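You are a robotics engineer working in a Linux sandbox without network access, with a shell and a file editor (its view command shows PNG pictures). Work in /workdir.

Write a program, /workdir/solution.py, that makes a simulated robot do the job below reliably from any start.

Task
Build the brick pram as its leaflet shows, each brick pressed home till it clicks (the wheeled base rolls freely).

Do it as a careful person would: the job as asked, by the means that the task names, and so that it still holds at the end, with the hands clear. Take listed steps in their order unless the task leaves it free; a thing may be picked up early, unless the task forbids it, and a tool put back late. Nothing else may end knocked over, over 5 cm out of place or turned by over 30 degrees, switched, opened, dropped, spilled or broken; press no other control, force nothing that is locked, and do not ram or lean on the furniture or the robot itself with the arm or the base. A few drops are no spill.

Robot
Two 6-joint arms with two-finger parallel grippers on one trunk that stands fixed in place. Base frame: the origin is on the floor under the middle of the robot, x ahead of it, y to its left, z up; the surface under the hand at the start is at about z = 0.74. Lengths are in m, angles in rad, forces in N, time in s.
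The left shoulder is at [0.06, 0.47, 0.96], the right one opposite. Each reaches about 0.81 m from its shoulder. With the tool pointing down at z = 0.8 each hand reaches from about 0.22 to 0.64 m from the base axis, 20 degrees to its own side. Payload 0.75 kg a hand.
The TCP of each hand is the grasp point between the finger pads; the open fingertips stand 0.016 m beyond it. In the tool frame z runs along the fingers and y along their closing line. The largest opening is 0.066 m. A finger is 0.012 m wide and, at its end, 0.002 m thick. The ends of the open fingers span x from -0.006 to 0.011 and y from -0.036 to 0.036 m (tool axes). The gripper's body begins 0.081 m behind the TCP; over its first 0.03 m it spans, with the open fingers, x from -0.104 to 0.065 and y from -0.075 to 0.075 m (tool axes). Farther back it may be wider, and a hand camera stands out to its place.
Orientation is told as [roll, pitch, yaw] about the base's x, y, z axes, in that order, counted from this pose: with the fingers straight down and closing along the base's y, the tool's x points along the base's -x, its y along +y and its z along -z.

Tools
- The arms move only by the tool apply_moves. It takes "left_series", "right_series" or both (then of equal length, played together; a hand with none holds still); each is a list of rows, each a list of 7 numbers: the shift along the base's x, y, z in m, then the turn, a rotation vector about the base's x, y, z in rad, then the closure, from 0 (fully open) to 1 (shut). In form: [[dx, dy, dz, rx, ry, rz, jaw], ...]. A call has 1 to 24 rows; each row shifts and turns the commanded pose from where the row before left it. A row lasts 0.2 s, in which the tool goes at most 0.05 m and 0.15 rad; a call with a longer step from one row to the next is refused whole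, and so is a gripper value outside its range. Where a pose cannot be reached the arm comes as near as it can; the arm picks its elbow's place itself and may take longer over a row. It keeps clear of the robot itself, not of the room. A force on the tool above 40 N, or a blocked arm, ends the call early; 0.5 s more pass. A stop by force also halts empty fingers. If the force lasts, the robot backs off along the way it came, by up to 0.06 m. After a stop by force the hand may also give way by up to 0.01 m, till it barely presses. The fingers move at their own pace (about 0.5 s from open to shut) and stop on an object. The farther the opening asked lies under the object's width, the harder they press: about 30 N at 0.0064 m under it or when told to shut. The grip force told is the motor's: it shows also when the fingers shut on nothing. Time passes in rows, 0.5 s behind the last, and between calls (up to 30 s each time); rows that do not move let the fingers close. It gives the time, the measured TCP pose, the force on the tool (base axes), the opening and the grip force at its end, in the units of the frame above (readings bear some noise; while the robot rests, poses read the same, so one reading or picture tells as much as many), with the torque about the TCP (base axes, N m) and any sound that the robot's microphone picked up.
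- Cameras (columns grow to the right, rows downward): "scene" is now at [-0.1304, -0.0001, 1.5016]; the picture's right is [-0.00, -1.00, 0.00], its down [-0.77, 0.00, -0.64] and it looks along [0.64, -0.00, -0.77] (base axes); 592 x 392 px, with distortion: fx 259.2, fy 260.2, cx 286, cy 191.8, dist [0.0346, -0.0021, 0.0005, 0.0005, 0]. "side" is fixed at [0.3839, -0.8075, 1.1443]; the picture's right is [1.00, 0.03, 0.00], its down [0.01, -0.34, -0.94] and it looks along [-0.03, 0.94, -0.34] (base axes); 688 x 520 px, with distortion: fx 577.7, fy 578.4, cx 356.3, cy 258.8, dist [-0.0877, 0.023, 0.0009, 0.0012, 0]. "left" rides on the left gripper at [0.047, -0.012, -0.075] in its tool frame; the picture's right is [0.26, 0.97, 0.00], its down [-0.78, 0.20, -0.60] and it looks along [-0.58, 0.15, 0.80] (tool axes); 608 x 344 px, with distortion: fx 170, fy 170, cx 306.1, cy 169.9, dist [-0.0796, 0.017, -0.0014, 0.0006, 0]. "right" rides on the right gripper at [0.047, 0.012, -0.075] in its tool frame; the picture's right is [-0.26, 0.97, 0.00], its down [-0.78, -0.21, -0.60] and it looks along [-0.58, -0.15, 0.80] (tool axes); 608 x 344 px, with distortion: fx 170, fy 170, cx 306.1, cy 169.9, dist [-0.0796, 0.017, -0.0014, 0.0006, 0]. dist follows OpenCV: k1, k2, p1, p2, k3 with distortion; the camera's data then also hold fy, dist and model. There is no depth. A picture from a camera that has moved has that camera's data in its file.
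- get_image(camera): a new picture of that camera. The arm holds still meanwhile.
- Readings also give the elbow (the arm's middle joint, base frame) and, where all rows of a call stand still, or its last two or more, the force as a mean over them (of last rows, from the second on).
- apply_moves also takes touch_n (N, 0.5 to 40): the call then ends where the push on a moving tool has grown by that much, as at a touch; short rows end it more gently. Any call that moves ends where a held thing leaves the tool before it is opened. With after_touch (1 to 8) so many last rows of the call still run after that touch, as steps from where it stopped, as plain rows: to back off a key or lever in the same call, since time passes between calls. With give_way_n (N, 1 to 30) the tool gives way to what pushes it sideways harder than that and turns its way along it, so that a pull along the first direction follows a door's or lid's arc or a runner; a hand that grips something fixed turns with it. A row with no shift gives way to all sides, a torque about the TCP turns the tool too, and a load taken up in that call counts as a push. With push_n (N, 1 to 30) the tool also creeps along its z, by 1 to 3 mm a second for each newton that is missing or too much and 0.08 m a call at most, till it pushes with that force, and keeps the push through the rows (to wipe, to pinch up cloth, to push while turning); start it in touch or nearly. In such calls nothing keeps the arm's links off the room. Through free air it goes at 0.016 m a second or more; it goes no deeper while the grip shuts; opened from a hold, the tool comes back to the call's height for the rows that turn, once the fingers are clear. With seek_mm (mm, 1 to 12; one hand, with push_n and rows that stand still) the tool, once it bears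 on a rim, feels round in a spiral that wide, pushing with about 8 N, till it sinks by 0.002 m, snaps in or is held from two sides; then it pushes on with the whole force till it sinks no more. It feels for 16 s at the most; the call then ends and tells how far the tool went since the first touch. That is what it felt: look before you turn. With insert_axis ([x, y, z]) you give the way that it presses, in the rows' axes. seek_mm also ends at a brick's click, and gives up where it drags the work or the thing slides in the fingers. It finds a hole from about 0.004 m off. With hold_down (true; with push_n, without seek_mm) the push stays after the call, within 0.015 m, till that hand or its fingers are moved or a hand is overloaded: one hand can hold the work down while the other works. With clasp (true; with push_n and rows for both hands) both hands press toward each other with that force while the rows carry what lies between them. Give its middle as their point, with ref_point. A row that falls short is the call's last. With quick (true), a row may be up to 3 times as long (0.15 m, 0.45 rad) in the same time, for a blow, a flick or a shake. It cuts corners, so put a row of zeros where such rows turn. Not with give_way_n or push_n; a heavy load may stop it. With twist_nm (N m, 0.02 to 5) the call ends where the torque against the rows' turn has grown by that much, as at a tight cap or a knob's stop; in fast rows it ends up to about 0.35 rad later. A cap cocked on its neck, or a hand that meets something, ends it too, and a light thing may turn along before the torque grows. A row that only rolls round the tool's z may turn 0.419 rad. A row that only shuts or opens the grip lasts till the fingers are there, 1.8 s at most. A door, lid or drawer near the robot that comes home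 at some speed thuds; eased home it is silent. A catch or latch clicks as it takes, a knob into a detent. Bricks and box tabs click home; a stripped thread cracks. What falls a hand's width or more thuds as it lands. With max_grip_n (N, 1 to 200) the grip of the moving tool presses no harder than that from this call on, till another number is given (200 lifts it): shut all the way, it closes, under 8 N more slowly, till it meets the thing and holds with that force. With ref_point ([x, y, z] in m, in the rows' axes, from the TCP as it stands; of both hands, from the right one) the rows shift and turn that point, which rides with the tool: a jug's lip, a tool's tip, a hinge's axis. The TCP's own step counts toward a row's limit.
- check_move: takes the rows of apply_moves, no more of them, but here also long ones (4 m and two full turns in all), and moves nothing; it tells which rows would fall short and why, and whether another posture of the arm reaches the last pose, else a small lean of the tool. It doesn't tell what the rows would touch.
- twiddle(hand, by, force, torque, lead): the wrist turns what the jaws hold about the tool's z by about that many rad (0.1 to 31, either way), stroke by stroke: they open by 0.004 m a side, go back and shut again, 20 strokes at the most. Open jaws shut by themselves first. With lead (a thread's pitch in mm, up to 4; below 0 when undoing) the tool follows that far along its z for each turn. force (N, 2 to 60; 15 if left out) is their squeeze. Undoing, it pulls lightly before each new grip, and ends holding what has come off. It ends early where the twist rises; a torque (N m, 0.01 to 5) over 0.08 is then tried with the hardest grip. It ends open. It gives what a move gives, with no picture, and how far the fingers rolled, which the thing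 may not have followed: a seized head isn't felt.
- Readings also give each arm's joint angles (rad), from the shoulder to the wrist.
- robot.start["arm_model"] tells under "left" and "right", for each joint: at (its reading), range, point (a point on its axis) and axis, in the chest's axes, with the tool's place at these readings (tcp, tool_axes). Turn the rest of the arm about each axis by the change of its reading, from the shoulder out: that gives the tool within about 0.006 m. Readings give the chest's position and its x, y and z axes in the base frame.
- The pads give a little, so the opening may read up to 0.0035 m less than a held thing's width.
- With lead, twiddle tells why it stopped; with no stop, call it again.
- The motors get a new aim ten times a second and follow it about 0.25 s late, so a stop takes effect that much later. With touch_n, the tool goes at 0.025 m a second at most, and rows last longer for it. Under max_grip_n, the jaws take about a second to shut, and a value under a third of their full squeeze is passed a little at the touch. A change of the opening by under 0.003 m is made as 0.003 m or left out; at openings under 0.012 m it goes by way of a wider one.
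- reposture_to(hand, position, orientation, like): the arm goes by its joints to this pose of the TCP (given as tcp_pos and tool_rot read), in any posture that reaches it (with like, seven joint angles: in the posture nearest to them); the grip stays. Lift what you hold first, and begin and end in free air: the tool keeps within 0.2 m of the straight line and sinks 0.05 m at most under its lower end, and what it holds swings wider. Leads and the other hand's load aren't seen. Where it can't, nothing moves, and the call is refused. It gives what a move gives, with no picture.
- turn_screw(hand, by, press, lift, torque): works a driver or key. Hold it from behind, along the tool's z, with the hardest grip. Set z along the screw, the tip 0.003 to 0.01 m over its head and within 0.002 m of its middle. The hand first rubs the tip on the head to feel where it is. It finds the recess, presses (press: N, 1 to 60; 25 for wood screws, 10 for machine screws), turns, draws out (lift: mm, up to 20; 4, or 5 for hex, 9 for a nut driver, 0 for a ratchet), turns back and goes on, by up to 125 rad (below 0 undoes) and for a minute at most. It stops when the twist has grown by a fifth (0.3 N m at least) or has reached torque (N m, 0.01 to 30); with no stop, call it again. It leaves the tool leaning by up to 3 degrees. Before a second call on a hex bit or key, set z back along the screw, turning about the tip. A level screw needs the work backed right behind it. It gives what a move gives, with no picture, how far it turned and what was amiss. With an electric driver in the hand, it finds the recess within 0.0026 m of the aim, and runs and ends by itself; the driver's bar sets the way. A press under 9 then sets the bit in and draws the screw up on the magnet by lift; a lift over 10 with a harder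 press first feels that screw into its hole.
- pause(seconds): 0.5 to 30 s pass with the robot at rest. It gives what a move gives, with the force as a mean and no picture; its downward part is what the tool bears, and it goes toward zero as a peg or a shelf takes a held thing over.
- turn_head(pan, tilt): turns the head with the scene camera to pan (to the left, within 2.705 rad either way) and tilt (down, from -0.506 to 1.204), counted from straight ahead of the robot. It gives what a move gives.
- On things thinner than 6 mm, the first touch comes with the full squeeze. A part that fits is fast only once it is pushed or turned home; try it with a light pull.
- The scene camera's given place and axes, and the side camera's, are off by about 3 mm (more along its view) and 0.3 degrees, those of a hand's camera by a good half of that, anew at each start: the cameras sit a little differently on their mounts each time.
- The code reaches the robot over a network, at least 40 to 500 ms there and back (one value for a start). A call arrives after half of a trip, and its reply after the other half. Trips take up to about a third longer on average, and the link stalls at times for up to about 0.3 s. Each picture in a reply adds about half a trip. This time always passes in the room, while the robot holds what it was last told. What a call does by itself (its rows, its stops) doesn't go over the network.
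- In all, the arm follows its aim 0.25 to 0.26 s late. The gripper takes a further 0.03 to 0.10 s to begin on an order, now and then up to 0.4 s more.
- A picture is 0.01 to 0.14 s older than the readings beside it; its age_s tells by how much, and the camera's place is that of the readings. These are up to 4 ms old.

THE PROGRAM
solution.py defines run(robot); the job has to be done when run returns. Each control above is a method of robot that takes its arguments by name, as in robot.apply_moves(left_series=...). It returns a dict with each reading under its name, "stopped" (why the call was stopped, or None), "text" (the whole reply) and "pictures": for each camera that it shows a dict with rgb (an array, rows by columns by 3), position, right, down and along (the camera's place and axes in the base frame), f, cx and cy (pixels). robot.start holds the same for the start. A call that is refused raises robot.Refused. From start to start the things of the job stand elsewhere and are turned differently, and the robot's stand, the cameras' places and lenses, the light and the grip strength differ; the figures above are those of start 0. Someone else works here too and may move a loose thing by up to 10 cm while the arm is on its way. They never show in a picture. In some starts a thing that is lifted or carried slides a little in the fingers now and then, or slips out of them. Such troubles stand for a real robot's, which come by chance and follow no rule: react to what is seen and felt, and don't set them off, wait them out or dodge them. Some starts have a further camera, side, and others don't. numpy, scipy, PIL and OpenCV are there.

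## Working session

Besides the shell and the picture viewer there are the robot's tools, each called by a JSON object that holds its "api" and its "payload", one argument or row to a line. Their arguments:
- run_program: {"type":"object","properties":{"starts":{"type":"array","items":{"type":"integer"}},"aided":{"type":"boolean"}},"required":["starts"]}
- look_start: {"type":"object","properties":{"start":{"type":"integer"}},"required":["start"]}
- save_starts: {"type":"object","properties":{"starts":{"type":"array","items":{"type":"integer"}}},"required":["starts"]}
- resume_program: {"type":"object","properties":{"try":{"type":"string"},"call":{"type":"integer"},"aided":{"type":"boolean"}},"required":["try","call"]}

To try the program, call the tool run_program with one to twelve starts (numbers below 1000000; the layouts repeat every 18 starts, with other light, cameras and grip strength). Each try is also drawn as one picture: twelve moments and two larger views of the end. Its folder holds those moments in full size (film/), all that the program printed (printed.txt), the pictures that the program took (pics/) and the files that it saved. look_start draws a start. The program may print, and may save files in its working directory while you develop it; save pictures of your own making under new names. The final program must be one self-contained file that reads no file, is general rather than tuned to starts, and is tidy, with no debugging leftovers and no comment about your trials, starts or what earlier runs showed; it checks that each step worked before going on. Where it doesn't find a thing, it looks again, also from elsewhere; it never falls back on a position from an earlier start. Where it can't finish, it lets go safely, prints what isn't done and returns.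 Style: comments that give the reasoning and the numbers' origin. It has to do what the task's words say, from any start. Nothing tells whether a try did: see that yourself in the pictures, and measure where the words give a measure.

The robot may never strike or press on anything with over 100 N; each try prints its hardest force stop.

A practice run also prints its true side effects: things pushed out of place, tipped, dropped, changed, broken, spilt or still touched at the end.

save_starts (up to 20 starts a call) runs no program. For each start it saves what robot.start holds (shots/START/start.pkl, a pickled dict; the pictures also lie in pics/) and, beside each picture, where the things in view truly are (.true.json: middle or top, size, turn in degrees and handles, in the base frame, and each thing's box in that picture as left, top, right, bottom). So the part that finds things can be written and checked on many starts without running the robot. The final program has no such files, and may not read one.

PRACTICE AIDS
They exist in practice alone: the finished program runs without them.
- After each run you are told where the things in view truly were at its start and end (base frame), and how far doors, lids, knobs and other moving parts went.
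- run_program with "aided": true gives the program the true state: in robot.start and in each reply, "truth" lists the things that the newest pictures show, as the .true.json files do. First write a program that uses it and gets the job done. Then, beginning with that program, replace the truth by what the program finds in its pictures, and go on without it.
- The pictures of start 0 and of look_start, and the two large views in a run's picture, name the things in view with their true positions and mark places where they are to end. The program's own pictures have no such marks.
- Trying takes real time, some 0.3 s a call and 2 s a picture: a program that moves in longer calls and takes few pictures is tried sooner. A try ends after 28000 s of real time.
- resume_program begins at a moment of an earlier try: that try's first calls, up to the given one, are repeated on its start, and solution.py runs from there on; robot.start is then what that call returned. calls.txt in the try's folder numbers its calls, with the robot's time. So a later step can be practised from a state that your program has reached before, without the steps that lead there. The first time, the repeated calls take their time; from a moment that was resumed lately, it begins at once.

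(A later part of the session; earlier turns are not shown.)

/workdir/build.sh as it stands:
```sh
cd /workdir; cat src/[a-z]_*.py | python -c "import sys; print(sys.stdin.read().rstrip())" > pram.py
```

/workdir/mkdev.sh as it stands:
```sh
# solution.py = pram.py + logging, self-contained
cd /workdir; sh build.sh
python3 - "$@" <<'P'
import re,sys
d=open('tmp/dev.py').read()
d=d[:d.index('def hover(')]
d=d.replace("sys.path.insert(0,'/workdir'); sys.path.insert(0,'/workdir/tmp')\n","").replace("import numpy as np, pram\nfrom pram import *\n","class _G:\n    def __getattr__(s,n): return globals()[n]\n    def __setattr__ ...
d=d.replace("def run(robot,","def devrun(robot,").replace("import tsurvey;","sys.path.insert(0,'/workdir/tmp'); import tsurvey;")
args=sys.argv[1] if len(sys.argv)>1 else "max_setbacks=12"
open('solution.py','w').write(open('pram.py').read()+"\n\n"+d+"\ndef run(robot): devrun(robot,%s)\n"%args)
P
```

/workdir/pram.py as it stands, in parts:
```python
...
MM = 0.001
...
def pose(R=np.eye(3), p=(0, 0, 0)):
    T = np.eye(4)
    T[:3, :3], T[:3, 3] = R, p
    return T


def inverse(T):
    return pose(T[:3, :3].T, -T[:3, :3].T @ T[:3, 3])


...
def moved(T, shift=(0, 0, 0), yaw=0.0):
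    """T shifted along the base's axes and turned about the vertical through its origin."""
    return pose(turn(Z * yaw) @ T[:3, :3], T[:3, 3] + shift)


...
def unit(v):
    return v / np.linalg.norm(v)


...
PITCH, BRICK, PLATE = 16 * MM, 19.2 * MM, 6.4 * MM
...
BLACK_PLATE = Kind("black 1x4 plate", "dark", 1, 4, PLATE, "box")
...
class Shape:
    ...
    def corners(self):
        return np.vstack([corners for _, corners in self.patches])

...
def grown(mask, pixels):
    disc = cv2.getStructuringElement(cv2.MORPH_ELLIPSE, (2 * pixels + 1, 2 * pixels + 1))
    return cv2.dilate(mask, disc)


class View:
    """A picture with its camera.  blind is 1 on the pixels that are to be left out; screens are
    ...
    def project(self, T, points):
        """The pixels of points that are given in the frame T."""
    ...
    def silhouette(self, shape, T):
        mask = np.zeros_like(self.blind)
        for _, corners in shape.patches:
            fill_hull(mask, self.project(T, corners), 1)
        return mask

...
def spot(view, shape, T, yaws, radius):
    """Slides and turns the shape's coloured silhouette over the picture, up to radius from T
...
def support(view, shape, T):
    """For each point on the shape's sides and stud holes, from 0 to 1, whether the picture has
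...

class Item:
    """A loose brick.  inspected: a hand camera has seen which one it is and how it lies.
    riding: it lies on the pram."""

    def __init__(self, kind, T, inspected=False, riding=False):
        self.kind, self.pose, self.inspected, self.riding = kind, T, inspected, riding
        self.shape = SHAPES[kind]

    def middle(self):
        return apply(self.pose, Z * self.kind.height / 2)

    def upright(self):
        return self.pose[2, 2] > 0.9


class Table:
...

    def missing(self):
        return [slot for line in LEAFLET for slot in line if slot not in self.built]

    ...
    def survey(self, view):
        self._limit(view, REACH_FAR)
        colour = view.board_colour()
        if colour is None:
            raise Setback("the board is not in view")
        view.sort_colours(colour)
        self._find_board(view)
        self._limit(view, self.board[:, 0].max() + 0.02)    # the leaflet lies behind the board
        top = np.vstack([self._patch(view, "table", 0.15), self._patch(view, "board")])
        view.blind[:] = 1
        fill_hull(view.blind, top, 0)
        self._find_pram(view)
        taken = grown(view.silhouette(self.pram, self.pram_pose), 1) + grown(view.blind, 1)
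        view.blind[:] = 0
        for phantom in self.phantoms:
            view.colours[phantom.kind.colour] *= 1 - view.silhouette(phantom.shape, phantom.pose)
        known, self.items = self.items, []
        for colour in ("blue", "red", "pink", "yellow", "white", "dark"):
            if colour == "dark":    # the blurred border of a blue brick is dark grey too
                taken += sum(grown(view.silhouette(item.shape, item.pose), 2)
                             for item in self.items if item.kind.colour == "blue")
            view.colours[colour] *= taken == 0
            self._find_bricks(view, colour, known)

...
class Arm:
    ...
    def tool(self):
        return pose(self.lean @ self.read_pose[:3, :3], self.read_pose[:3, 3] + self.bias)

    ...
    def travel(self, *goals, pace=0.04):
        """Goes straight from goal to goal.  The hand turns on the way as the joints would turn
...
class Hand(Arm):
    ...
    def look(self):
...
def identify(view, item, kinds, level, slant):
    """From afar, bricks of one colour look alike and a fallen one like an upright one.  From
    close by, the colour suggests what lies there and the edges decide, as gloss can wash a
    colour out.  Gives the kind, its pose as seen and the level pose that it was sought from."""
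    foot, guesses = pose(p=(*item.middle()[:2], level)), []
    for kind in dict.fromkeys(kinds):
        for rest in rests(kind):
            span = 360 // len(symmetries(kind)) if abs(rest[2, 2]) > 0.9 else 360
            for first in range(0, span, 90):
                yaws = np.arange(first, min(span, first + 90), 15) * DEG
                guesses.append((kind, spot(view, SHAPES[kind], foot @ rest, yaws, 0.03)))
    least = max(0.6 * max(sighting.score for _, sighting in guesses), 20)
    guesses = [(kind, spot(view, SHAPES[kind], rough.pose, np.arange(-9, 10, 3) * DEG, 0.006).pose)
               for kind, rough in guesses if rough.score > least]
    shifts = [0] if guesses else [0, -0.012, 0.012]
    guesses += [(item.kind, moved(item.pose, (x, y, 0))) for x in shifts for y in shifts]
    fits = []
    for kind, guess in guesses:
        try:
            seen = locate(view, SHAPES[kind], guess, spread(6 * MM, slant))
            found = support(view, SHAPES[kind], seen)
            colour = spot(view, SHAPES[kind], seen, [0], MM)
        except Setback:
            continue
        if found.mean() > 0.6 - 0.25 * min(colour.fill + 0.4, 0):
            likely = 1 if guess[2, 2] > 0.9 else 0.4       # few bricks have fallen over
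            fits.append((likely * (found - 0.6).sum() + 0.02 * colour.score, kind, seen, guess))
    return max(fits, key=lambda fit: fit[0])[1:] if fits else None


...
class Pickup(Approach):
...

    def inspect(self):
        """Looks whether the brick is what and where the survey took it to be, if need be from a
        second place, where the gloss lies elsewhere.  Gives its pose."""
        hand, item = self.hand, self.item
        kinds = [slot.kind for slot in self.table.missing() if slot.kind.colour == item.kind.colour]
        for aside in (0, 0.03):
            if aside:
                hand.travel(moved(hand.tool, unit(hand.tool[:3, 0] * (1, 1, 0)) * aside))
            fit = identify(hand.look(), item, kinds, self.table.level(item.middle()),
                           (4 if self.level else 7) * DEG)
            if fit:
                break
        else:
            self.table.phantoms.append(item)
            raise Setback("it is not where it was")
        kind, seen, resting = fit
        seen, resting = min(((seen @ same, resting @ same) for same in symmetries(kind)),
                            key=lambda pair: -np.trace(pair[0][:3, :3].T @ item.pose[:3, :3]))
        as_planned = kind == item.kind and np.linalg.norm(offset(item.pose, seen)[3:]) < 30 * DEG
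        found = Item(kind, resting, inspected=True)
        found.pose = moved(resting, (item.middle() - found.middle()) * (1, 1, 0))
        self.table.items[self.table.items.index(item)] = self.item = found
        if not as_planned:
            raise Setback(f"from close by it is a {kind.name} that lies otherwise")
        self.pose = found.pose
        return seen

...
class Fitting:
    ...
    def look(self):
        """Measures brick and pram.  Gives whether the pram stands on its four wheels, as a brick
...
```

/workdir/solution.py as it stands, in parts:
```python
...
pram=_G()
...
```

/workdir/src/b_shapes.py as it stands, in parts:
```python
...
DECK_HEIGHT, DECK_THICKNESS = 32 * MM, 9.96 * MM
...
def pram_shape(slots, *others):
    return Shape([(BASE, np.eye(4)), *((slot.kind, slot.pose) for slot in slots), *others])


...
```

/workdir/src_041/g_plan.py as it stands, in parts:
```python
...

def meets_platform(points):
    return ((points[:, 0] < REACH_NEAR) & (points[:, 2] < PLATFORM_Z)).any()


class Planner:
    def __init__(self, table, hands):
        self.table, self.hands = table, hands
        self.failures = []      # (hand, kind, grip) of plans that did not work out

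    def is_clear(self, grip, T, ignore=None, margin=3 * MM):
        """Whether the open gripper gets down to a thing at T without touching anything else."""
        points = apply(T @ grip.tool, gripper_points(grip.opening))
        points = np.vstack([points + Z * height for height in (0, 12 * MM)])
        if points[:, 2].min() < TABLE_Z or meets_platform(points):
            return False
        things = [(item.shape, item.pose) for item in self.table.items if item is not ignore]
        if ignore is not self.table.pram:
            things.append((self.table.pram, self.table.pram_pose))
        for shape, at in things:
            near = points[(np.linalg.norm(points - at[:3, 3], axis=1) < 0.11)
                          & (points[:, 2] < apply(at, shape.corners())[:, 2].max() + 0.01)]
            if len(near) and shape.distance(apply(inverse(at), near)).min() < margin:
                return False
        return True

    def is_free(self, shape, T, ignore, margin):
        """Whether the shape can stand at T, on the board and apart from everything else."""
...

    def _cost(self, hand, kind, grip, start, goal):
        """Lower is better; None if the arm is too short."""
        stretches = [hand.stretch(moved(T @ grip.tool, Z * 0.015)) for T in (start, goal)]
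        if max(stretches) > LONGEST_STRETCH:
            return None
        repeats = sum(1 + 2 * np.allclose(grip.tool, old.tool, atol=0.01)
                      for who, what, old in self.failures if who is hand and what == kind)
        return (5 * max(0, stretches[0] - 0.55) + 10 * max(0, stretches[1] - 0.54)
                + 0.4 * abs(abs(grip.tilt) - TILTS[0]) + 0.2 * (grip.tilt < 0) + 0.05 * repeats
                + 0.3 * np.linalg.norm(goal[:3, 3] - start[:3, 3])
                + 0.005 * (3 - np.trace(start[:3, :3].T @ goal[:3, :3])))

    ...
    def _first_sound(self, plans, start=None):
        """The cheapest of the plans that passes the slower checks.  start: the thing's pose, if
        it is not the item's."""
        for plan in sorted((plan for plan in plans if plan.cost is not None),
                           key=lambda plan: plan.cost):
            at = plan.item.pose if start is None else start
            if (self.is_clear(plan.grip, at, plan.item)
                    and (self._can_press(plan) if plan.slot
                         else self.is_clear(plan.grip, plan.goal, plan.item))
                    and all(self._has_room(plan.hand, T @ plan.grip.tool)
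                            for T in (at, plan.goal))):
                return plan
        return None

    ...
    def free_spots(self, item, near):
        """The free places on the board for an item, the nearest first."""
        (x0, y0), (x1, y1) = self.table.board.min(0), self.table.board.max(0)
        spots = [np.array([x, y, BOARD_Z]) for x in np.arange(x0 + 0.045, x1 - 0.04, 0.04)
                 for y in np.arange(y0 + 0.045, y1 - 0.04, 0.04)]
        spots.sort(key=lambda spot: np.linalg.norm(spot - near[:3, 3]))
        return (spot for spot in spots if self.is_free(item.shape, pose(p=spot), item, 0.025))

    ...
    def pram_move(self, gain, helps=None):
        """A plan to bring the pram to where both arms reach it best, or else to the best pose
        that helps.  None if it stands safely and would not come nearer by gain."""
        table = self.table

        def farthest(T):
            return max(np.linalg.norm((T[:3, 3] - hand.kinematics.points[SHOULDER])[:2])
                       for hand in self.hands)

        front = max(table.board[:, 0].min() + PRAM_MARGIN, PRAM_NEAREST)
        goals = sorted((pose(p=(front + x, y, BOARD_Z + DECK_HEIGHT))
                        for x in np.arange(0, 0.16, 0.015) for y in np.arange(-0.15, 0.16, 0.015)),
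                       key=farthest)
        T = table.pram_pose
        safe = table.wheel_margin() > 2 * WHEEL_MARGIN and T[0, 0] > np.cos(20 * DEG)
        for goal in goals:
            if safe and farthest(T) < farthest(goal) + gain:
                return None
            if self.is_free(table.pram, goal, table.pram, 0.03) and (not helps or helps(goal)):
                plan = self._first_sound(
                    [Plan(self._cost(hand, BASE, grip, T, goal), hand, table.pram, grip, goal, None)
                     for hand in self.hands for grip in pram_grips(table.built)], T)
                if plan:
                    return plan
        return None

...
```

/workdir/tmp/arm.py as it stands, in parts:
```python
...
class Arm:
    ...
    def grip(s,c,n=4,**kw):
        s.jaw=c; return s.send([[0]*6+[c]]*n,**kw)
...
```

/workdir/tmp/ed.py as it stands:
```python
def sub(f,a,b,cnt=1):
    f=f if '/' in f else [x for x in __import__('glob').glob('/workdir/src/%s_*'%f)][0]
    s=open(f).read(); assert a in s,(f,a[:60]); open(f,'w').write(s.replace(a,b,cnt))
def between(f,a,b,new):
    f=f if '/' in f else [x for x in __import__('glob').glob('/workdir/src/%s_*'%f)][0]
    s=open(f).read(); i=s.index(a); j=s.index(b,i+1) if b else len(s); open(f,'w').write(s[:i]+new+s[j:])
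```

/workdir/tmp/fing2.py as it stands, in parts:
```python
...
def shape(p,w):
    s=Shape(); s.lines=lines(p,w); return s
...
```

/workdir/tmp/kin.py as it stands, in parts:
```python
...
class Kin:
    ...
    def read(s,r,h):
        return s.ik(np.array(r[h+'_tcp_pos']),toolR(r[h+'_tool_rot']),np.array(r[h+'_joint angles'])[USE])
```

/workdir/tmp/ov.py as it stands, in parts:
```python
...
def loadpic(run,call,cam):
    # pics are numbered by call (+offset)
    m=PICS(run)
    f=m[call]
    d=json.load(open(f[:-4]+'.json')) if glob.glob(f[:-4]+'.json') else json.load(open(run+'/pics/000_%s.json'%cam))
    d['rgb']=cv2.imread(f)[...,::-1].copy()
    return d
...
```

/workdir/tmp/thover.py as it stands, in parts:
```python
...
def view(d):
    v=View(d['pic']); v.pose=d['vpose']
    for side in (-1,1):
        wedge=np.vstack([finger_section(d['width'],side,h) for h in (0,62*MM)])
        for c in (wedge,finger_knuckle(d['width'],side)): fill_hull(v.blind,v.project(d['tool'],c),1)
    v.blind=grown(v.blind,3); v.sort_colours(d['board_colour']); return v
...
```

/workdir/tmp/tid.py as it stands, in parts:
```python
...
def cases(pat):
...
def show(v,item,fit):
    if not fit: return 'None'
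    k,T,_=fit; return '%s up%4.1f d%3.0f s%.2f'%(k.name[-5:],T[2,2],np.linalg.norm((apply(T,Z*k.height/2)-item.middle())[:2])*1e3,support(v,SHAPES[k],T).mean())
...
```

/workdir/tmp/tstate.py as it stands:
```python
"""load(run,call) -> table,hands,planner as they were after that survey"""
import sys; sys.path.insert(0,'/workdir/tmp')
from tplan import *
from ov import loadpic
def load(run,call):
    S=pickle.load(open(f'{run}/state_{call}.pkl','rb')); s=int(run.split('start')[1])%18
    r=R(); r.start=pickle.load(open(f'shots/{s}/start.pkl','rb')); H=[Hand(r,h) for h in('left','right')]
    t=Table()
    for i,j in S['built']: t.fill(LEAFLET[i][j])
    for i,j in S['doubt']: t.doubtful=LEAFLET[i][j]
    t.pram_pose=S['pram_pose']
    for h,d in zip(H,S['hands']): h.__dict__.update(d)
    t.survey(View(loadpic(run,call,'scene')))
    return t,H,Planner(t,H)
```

```bash
cd /workdir; cat > tmp/tid2.py <<'EOF'
import sys; sys.path.insert(0,'/workdir/tmp')
from tid import *
import pram
_l=pram.locate; R=[]
def loc(v,s,g,sg):
    T=_l(v,s,g,sg); f=support(v,s,T); c=spot(v,s,T,[0],MM); R.append((g,T,f,c,s)); return T
pram.locate=loc
for run,c,v,item,kinds,level,slant in cases('round'):
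    if '%s%s/%d'%(run[5:8],run[14:],c) not in sys.argv[1:]: continue
    R.clear(); fit=identify(v,item,kinds,level,slant); print(run[5:],c,show(v,item,fit))
    for g,T,f,col,s in sorted(R,key=lambda r:-r[2].mean())[:4]: print('   up %.2f px'%T[2,2],v.project(T,Z*BRICK).round(0),'z %.0f'%(T[2,3]*1e3),'sup %.2f n %d'%(f.mean(),len(f)),'fill %.2f score %.0f'%(col.fill,col.score),'guess',v.project(g,Z*BRICK).round(0),len(s.patches),len(s.lines))
EOF
python3 tmp/tid2.py 03825/636 03825/678 04143/820 04143/822 04143/942 04143/962 03822/793
```

```text
038_start22 793 w 1x4 up-0.0 d  7 s0.73
   up 0.02 px [301. 157.] z 756 sup 0.75 n 40 fill 0.75 score 145 guess [302. 156.] 1 0
   up -0.03 px [295. 170.] z 782 sup 0.73 n 65 fill 0.35 score 152 guess [295. 172.] 1 12
   up -0.02 px [288. 165.] z 756 sup 0.56 n 46 fill 0.72 score 140 guess [290. 164.] 1 0
   up 0.01 px [293. 154.] z 755 sup 0.45 n 40 fill 0.62 score 112 guess [296. 155.] 1 0
038_start25 636 None
   up 1.00 px [303. 102.] z 753 sup 0.60 n 41 fill 0.75 score 287 guess [303. 102.] 1 0
   up 0.01 px [317. 114.] z 756 sup 0.30 n 62 fill -0.06 score -32 guess [313. 106.] 1 0
   up -0.00 px [295. 105.] z 756 sup 0.20 n 60 fill -0.08 score -39 guess [290.  97.] 1 0
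   up 0.00 px [293. 100.] z 757 sup 0.16 n 52 fill 0.31 score 167 guess [289. 100.] 1 0
038_start25 678 None
   up 1.00 px [315. 100.] z 740 sup 0.58 n 38 fill 0.31 score 113 guess [311. 100.] 1 0
   up 0.01 px [311.  92.] z 750 sup 0.41 n 60 fill 0.29 score 157 guess [309.  90.] 1 0
   up -0.00 px [314. 116.] z 748 sup 0.31 n 62 fill 0.31 score 161 guess [312. 115.] 1 0
   up 0.00 px [320.  93.] z 750 sup 0.30 n 54 fill 0.32 score 169 guess [318.  93.] 1 0
041_start43 820 None
   up 1.00 px [291. 134.] z 747 sup 0.28 n 65 fill -1.00 score -332 guess [289. 144.] 1 0
   up 1.00 px [306. 155.] z 749 sup 0.27 n 65 fill -1.00 score -346 guess [304. 158.] 1 0
   up 1.00 px [302. 137.] z 748 sup 0.27 n 65 fill -1.00 score -337 guess [304. 144.] 1 0
   up 1.00 px [291. 120.] z 748 sup 0.25 n 66 fill -0.95 score -328 guess [288. 129.] 1 0
041_start43 822 None
   up 1.00 px [289. 170.] z 746 sup 0.34 n 62 fill -0.94 score -309 guess [282. 177.] 1 0
   up 1.00 px [289. 168.] z 750 sup 0.32 n 65 fill -0.88 score -312 guess [281. 164.] 1 0
   up 1.00 px [292. 169.] z 746 sup 0.30 n 62 fill -0.89 score -294 guess [296. 176.] 1 0
   up 1.00 px [266. 172.] z 752 sup 0.29 n 62 fill -1.00 score -377 guess [267. 164.] 1 0
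041_start43 942 None
   up 1.00 px [298. 114.] z 750 sup 0.33 n 64 fill 0.02 score 9 guess [293. 111.] 1 0
   up 1.00 px [297. 134.] z 750 sup 0.15 n 66 fill -1.06 score -382 guess [304. 129.] 1 0
041_start43 962 None
   up -1.00 px [271. 149.] z 774 sup 0.60 n 64 fill -0.18 score -59 guess [278. 163.] 1 0
   up -1.00 px [286. 166.] z 773 sup 0.57 n 62 fill -1.00 score -301 guess [291. 167.] 1 0
   up -1.00 px [309. 161.] z 772 sup 0.40 n 63 fill -1.00 score -329 guess [307. 159.] 1 0
   up -1.00 px [307. 170.] z 773 sup 0.38 n 65 fill -1.00 score -323 guess [303. 171.] 1 0
```

```bash
cd /workdir; cat > tmp/e6.py <<'EOF'
import sys; sys.path.insert(0,'/workdir/tmp')
from ed import *
sub('h','''        if found.mean() > 0.6 - 0.25 * min(colour.fill + 0.4, 0):''','''        if found.mean() > 0.52 - 0.25 * min(colour.fill + 0.4, 0):''')
EOF
python3 tmp/tid.py '.' > tmp/o1.txt & python3 tmp/e6.py; sleep 20; sh build.sh; python3 tmp/tid.py '.' > tmp/o2.txt; wait; diff <(tr '|' '\n' < tmp/o1.txt) <(tr '|' '\n' < tmp/o2.txt); grep -o '[0-9]* [0-9]* None' tmp/o2.txt | tr '\n' ';'
```

```text
101c101
<  03825 636 None                           
---
>  03825 636 round up 1.0 d 20 s0.60        
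103c103
< 03825 678 None                           
---
> 03825 678 round up 1.0 d 23 s0.58        
199c199
< 04143 962 None                           
---
> 04143 962 round up-1.0 d 22 s0.60        
03820 504 None;03820 506 None;04143 820 None;04143 822 None;04143 942 None;04143 1311 None;04143 1313 None;04143 1322 None;04143 1324 None;04149 395 None;
```

```bash
cd /workdir; cat > tmp/e7.py <<'EOF'
import sys,re; sys.path.insert(0,'/workdir/tmp')
from ed import *
g=open('/workdir/src/g_plan.py').read()
i=g.index('def meets_platform'); j=g.index('class Planner')
meets=g[i:j]; g=g[:i]+g[j:]
i=g.index('    def is_clear('); j=g.index('    def _cost(')
meth=g[i:j]; g=g[:i]+g[j:]
g=g.replace('self.is_clear(','self.table.is_clear(').replace('self.is_free(table.pram','table.is_free(table.pram').replace('self.is_free(','self.table.is_free(')
open('/workdir/src/g_plan.py','w').write(g)
sub('d','class Item:',meets+'class Item:')
sub('d','    def missing(self):',meth.replace('self.table.','self.')+'    def missing(self):')
between('h','''    def inspect(self):''','''            fit = identify(hand.look(), item''','''    def inspect(self):
        """Looks whether the brick is what and where the survey took it to be, if need be from
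        farther aside, where gloss does not wash it out.  Gives its pose."""
        hand, item = self.hand, self.item
        kinds = [slot.kind for slot in self.table.missing() if slot.kind.colour == item.kind.colour]
        for aside in (0, 0.03, 0.03):
            place = moved(hand.tool, unit(hand.tool[:3, 0] * (1, 1, 0)) * aside)
            if aside and self.table.is_clear(self.grip, place @ inverse(self.grip.tool), item, 0.01):
                hand.travel(place)
''')
EOF
python3 tmp/e7.py; sh build.sh; python3 -c "import pram"; awk 'length>100{print FILENAME": "FNR}' src/*.py; grep -n 'is_free\|is_clear' src/*.py | cut -c1-150
```

```text
src/h_skills.py: 151
src/d_survey.py:54:    def is_clear(self, grip, T, ignore=None, margin=3 * MM):
src/d_survey.py:70:    def is_free(self, shape, T, ignore, margin):
src/g_plan.py:151:            if (self.table.is_clear(plan.grip, at, plan.item)
src/g_plan.py:153:                         else self.table.is_clear(plan.grip, plan.goal, plan.item))
src/g_plan.py:179:        return (spot for spot in spots if self.table.is_free(item.shape, pose(p=spot), item, 0.025))
src/g_plan.py:196:                if self.table.is_free(item.shape, goal, item, 0.02) and helps(goal):
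src/g_plan.py:210:                 > start[2, 2] + 0.5 and self.table.is_clear(grip, start, item)]
src/g_plan.py:216:                if self.table.is_free(item.shape, goal, item, 0.02):
src/g_plan.py:242:            if table.is_free(table.pram, goal, table.pram, 0.03) and (not helps or helps(goal)):
src/h_skills.py:151:            if aside and self.table.is_clear(self.grip, place @ inverse(self.grip.tool), item, 0.01):
```

```bash
cd /workdir; python3 - <<'EOF'
import sys; sys.path.insert(0,'/workdir/tmp')
from ed import *
sub('h','''            place = moved(hand.tool, unit(hand.tool[:3, 0] * (1, 1, 0)) * aside)
            if aside and self.table.is_clear(self.grip, place @ inverse(self.grip.tool), item, 0.01):
                hand.travel(place)
''','''            tool = moved(hand.tool, unit(hand.tool[:3, 0] * (1, 1, 0)) * aside)
            if aside and self.table.is_clear(self.grip, tool @ inverse(self.grip.tool), item, 0.01):
                hand.travel(tool)
''')
EOF
sh build.sh; cat > tmp/tdark.py <<'EOF'
import sys,glob; sys.path.insert(0,'/workdir/tmp')
from tstate import *
import pram; pram.print=lambda *a:None
for run in sorted(glob.glob(sys.argv[1])):
    calls=sorted(int(f.split('_')[-1][:-4]) for f in glob.glob(run+'/state_*')); first=None; o=[]
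    for c in calls[::int(sys.argv[2])]:
        try: t,H,P=load(run,c)
        except Setback as e: o.append('%d:SB'%c); continue
        b=[i.middle()[:2] for i in t.items if i.kind==BLACK_PLATE]
        if first is None: first=b[0]
        if not b: o.append('%d:none'%c)
        elif np.linalg.norm(b[0]-first)>0.01: o.append('%d:%s'%(c,((b[0]-t.pram_pose[:2,3])*1e3).round().astype(int)))
    print(run[5:],len(calls),*o,flush=True)
EOF
(python3 tmp/tdark.py 'runs/041_start4[0357]' 2 > tmp/o1.txt 2>&1 &  python3 tmp/tdark.py 'runs/041_start[345][169]' 2 > tmp/o2.txt 2>&1; wait); cat tmp/o1.txt tmp/o2.txt | cut -c1-400
```

```text
041_start40 23 973:none 1117:none
041_start43 35 1279:[-109 -410] 1320:[-109 -400] 1372:[-108 -414]
041_start45 23 217:[-45   2] 852:[-46   1] 982:[-48   3]
041_start47 5
041_start36 22
041_start39 21 393:[-48   6] 997:none
041_start49 29 1848:[-46   0]
041_start51 18
```

```bash
cd /workdir; cat > tmp/x.py <<'EOF'
import sys,glob; sys.path.insert(0,'/workdir/tmp')
from tstate import *
import pram; pram.print=lambda *a:None
ims=[]
for run,c in [('runs/041_start45',217),('runs/041_start45',852),('runs/041_start39',393),('runs/041_start49',1848)]:
    t,H,P=load(run,c); v=View(loadpic(run,c,'scene')); b=[i for i in t.items if i.kind==BLACK_PLATE][0]
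    p=v.project(t.pram_pose,np.zeros((1,3)))[0].astype(int); S=8
    im=cv2.resize(v.image[p[1]-30:p[1]+30,p[0]-35:p[0]+35,::-1].astype(np.uint8),None,fx=S,fy=S,interpolation=cv2.INTER_CUBIC)
    q=(v.project(b.pose,b.shape.corners())-(p[0]-35,p[1]-30)+0.5)*S
    cv2.polylines(im,[cv2.convexHull(q.astype(np.int32))],True,(0,255,0),1); ims.append(im)
cv2.imwrite('tmp/a.png',np.vstack([np.hstack(ims[:2]),np.hstack(ims[2:])]))
EOF
rm -f tmp/a.png; python3 tmp/x.py
```

```text
(no output)
```

View /workdir/tmp/a.png

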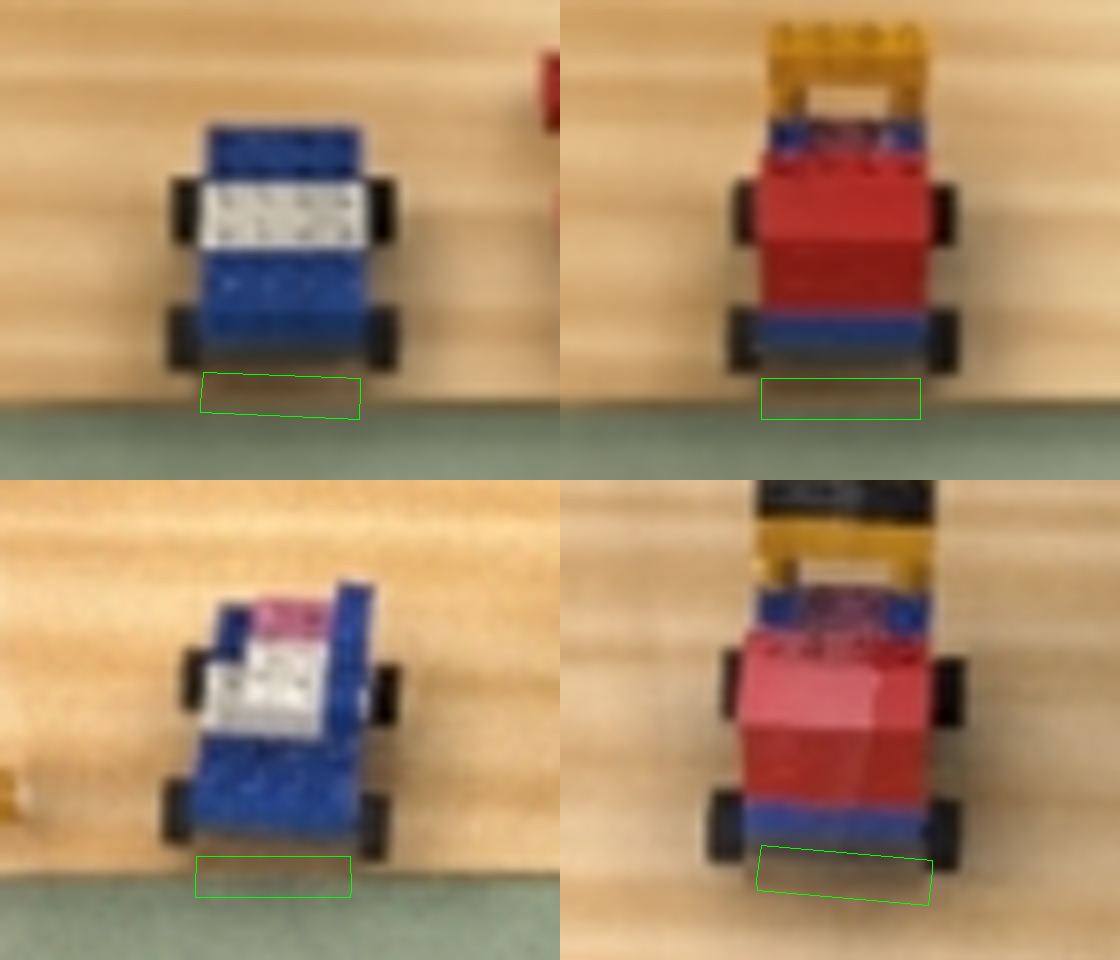

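```bash
cd /workdir; python3 - <<'EOF'
import sys; sys.path.insert(0,'/workdir/tmp')
from ed import *
sub('d','''            if colour == "dark":    # the blurred border of a blue brick is dark grey too
                taken += sum(grown(view.silhouette(item.shape, item.pose), 2)
                             for item in self.items if item.kind.colour == "blue")
''','''            if colour == "dark":    # as are the pram's shadow and the blurred border of blue
                shadow = pram_shape([]), moved(self.pram_pose, Z * (DECK_THICKNESS - DECK_HEIGHT))
                blue = [(item.shape, item.pose) for item in self.items if item.kind.colour == "blue"]
                taken += sum(grown(view.silhouette(*thing), 2) for thing in [shadow] + blue)
''')
sub('d','''                blue = [(item.shape, item.pose) for item in self.items if item.kind.colour == "blue"]
''','''                blue = [(it.shape, it.pose) for it in self.items if it.kind.colour == "blue"]
''')
EOF
sh build.sh; (python3 tmp/tdark.py 'runs/041_start4[0357]' 2 > tmp/o1.txt 2>&1 &  python3 tmp/tdark.py 'runs/041_start[345][169]' 2 > tmp/o2.txt 2>&1; wait); cat tmp/o1.txt tmp/o2.txt | cut -c1-400; python3 tmp/tsurvey.py 2>&1 | tail -20 | cut -c1-160
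```

```text
041_start40 23 973:none 1117:none
041_start43 35 1279:[-109 -410] 1320:[-109 -400] 1372:[-108 -414]
041_start45 23 982:[-62   0]
041_start47 5
041_start36 22
041_start39 21 997:none
041_start49 29 1848:none
041_start51 18
0 0.7s [ 0.227 -0.357] [0.556 0.406] 14/14 worst 7mm 10deg pram -8 2 0deg
1 0.6s [ 0.269 -0.412] [0.591 0.352] 14/14 worst 9mm 11deg pram -13 -1 -1deg
2 0.6s [ 0.334 -0.358] [0.646 0.404] 14/14 worst 9mm 14deg pram -5 2 -2deg
3 0.7s [ 0.288 -0.409] [0.6   0.354] 14/14 worst 9mm 14deg pram 2 -0 0deg
4 0.7s [ 0.284 -0.404] [0.587 0.353] 14/14 worst 6mm 11deg pram -7 4 0deg
5 0.6s [ 0.334 -0.431] [0.645 0.334] 14/14 worst 11mm 11deg pram 4 -2 -2deg
6 0.6s [ 0.326 -0.303] [0.641 0.452] 14/14 worst 6mm 12deg pram -9 4 -3deg
7 0.6s [ 0.237 -0.458] [0.548 0.307] 14/14 worst 11mm 6deg pram -2 4 0deg
8 0.7s [ 0.229 -0.454] [0.531 0.301] 14/14 worst 10mm 6deg pram -12 2 0deg
9 0.5s [ 0.385 -0.361] [0.691 0.396] 14/14 worst 6mm 9deg pram -4 -3 0deg; blue 1x4->blue 1x4 d8 y18; white 2x4->white 2x4 d7 y17; white 2x2->black 1x4 plate d1
10 0.6s [ 0.333 -0.411] [0.647 0.357] 14/14 worst 8mm 7deg pram -3 2 0deg
11 0.6s [ 0.388 -0.419] [0.7   0.346] 14/14 worst 10mm 6deg pram -1 -5 0deg; white 2x2->white 2x2 d11 y-37; white 2x2->black 1x4 plate d122 y-16
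12 0.6s [ 0.333 -0.351] [0.648 0.41 ] 14/14 worst 10mm 5deg pram -3 6 0deg
13 0.6s [ 0.286 -0.517] [0.595 0.243] 14/14 worst 9mm 3deg pram -3 -8 0deg
14 0.6s [ 0.33  -0.402] [0.643 0.354] 14/14 worst 11mm 8deg pram -5 3 0deg; pink 2x2 plate->pink 2x2 plate d7 y25; white 2x2->white 2x2 d7 y20; blue 2x4->black 
15 0.6s [ 0.281 -0.33 ] [0.595 0.438] 14/14 worst 10mm 6deg pram 2 -2 0deg
16 0.6s [ 0.283 -0.313] [0.587 0.442] 14/14 worst 10mm 11deg pram -8 -5 0deg
17 0.6s [ 0.248 -0.307] [0.58  0.462] 14/14 worst 13mm 5deg pram 7 6 1deg
```

```bash
cd /workdir; cat tmp/tsurvey.py; python3 tmp/tsurvey.py 9 11 14 2>&1 | cut -c1-400
```

```text
import sys,pickle,json,time; sys.path.insert(0,'/workdir')
from pram import *
np.set_printoptions(precision=3,suppress=True,linewidth=200)
NAME={'blue two-by-four brick':BLUE_2X4,'white two-by-four brick':WHITE_2X4,'white two-by-two brick':WHITE_2X2,'pink two-by-two building plate':PINK_PLATE,'blue one-by-four brick':BLUE_1X4,'red two-by-four brick':RED_2X4,'red two-by-four sloped brick':RED_SLOPE,'yellow round brick':YELLOW_ROUND,'yellow one-by-four brick':YELLOW_1X4,'black one-by-four building plate':BLACK_PLATE}
def check(t,truth):
    out=[];worst=0;wy=0
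    b=[x for x in truth if 'base' in x['name']]
    if b: b=b[0]; out.append('pram %.0f %.0f %.0fdeg'%(*(t.pram_pose[:2,3]-b['centre'][:2])*1e3,np.degrees(np.arctan2(t.pram_pose[1,0],t.pram_pose[0,0]))-b['yaw']))
    for it in t.items:
        x=min([x for x in truth if x['name'] in NAME],key=lambda x:np.linalg.norm(it.middle()[:2]-x['centre'][:2])); d=np.linalg.norm(it.middle()[:2]-x['centre'][:2])*1e3
        per=360/len(symmetries(it.kind)) if it.kind!=RED_SLOPE else 180
        dy=(np.degrees(np.arctan2(it.pose[1,0],it.pose[0,0]))-x['yaw']+(0 if 'slope' in x['name'] else 90)+per/2)%per-per/2
        if it.kind.form=='round' or not it.upright(): dy=0
        if NAME[x['name']]!=it.kind or d>15 or abs(dy)>15: out.append('%s->%s d%.0f y%.0f'%(NAME[x['name']].name,it.kind.name,d,dy))
        else: worst=max(worst,d); wy=max(wy,abs(dy))
    if len(t.items)<len(t.missing()):
        for x in truth:
            if x['name'] in NAME and (not b or np.linalg.norm(np.array(x['centre'][:2])-b['centre'][:2])>0.055) and min([9]+[np.linalg.norm(it.middle()[:2]-x['centre'][:2]) for it in t.items])>0.02: out.append('MISSED %s %s'%(NAME[x['name']].name,x['centre']))
    return '%d/%d worst %.0fmm %.0fdeg '%(len(t.items),len(t.missing()),worst,wy)+'; '.join(out)
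if __name__=='__main__':
  for s in range(18):
    st=pickle.load(open(f'shots/{s}/start.pkl','rb')); v=View(st['pictures']['scene']); truth=json.load(open(f'shots/{s}/pics/000_scene.true.json'))['things']
    t=Table(); t0=time.time()
    try: t.survey(v); print(s,'%.1fs'%(time.time()-t0),t.board.min(0),t.board.max(0),check(t,truth))
    except Setback as e: print(s,e)
0 0.6s [ 0.227 -0.357] [0.556 0.406] 14/14 worst 7mm 10deg pram -8 2 0deg
1 0.6s [ 0.269 -0.412] [0.591 0.352] 14/14 worst 9mm 11deg pram -13 -1 -1deg
2 0.6s [ 0.334 -0.358] [0.646 0.404] 14/14 worst 9mm 14deg pram -5 2 -2deg
3 0.6s [ 0.288 -0.409] [0.6   0.354] 14/14 worst 9mm 14deg pram 2 -0 0deg
4 0.6s [ 0.284 -0.404] [0.587 0.353] 14/14 worst 6mm 11deg pram -7 4 0deg
5 0.5s [ 0.334 -0.431] [0.645 0.334] 14/14 worst 11mm 11deg pram 4 -2 -2deg
6 0.6s [ 0.326 -0.303] [0.641 0.452] 14/14 worst 6mm 12deg pram -9 4 -3deg
7 0.5s [ 0.237 -0.458] [0.548 0.307] 14/14 worst 11mm 6deg pram -2 4 0deg
8 0.7s [ 0.229 -0.454] [0.531 0.301] 14/14 worst 10mm 6deg pram -12 2 0deg
9 0.5s [ 0.385 -0.361] [0.691 0.396] 14/14 worst 6mm 9deg pram -4 -3 0deg; blue 1x4->blue 1x4 d8 y18; white 2x4->white 2x4 d7 y17; white 2x2->black 1x4 plate d143 y-1
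10 0.6s [ 0.333 -0.411] [0.647 0.357] 14/14 worst 8mm 7deg pram -3 2 0deg
11 0.6s [ 0.388 -0.419] [0.7   0.346] 14/14 worst 10mm 6deg pram -1 -5 0deg; white 2x2->white 2x2 d11 y-37; white 2x2->black 1x4 plate d122 y-16
12 0.6s [ 0.333 -0.351] [0.648 0.41 ] 14/14 worst 10mm 5deg pram -3 6 0deg
13 0.6s [ 0.286 -0.517] [0.595 0.243] 14/14 worst 9mm 3deg pram -3 -8 0deg
14 0.6s [ 0.33  -0.402] [0.643 0.354] 14/14 worst 11mm 8deg pram -5 3 0deg; pink 2x2 plate->pink 2x2 plate d7 y25; white 2x2->white 2x2 d7 y20; blue 2x4->black 1x4 plate d139 y75
15 0.6s [ 0.281 -0.33 ] [0.595 0.438] 14/14 worst 10mm 6deg pram 2 -2 0deg
16 0.6s [ 0.283 -0.313] [0.587 0.442] 14/14 worst 10mm 11deg pram -8 -5 0deg
17 0.6s [ 0.248 -0.307] [0.58  0.462] 14/14 worst 13mm 5deg pram 7 6 1deg
```

```bash
cd /workdir; sh mkdev.sh "max_setbacks=14"; python3 -c "import solution" && rm -rf src_042 && cp -r src src_042
```

```text
(no output)
```

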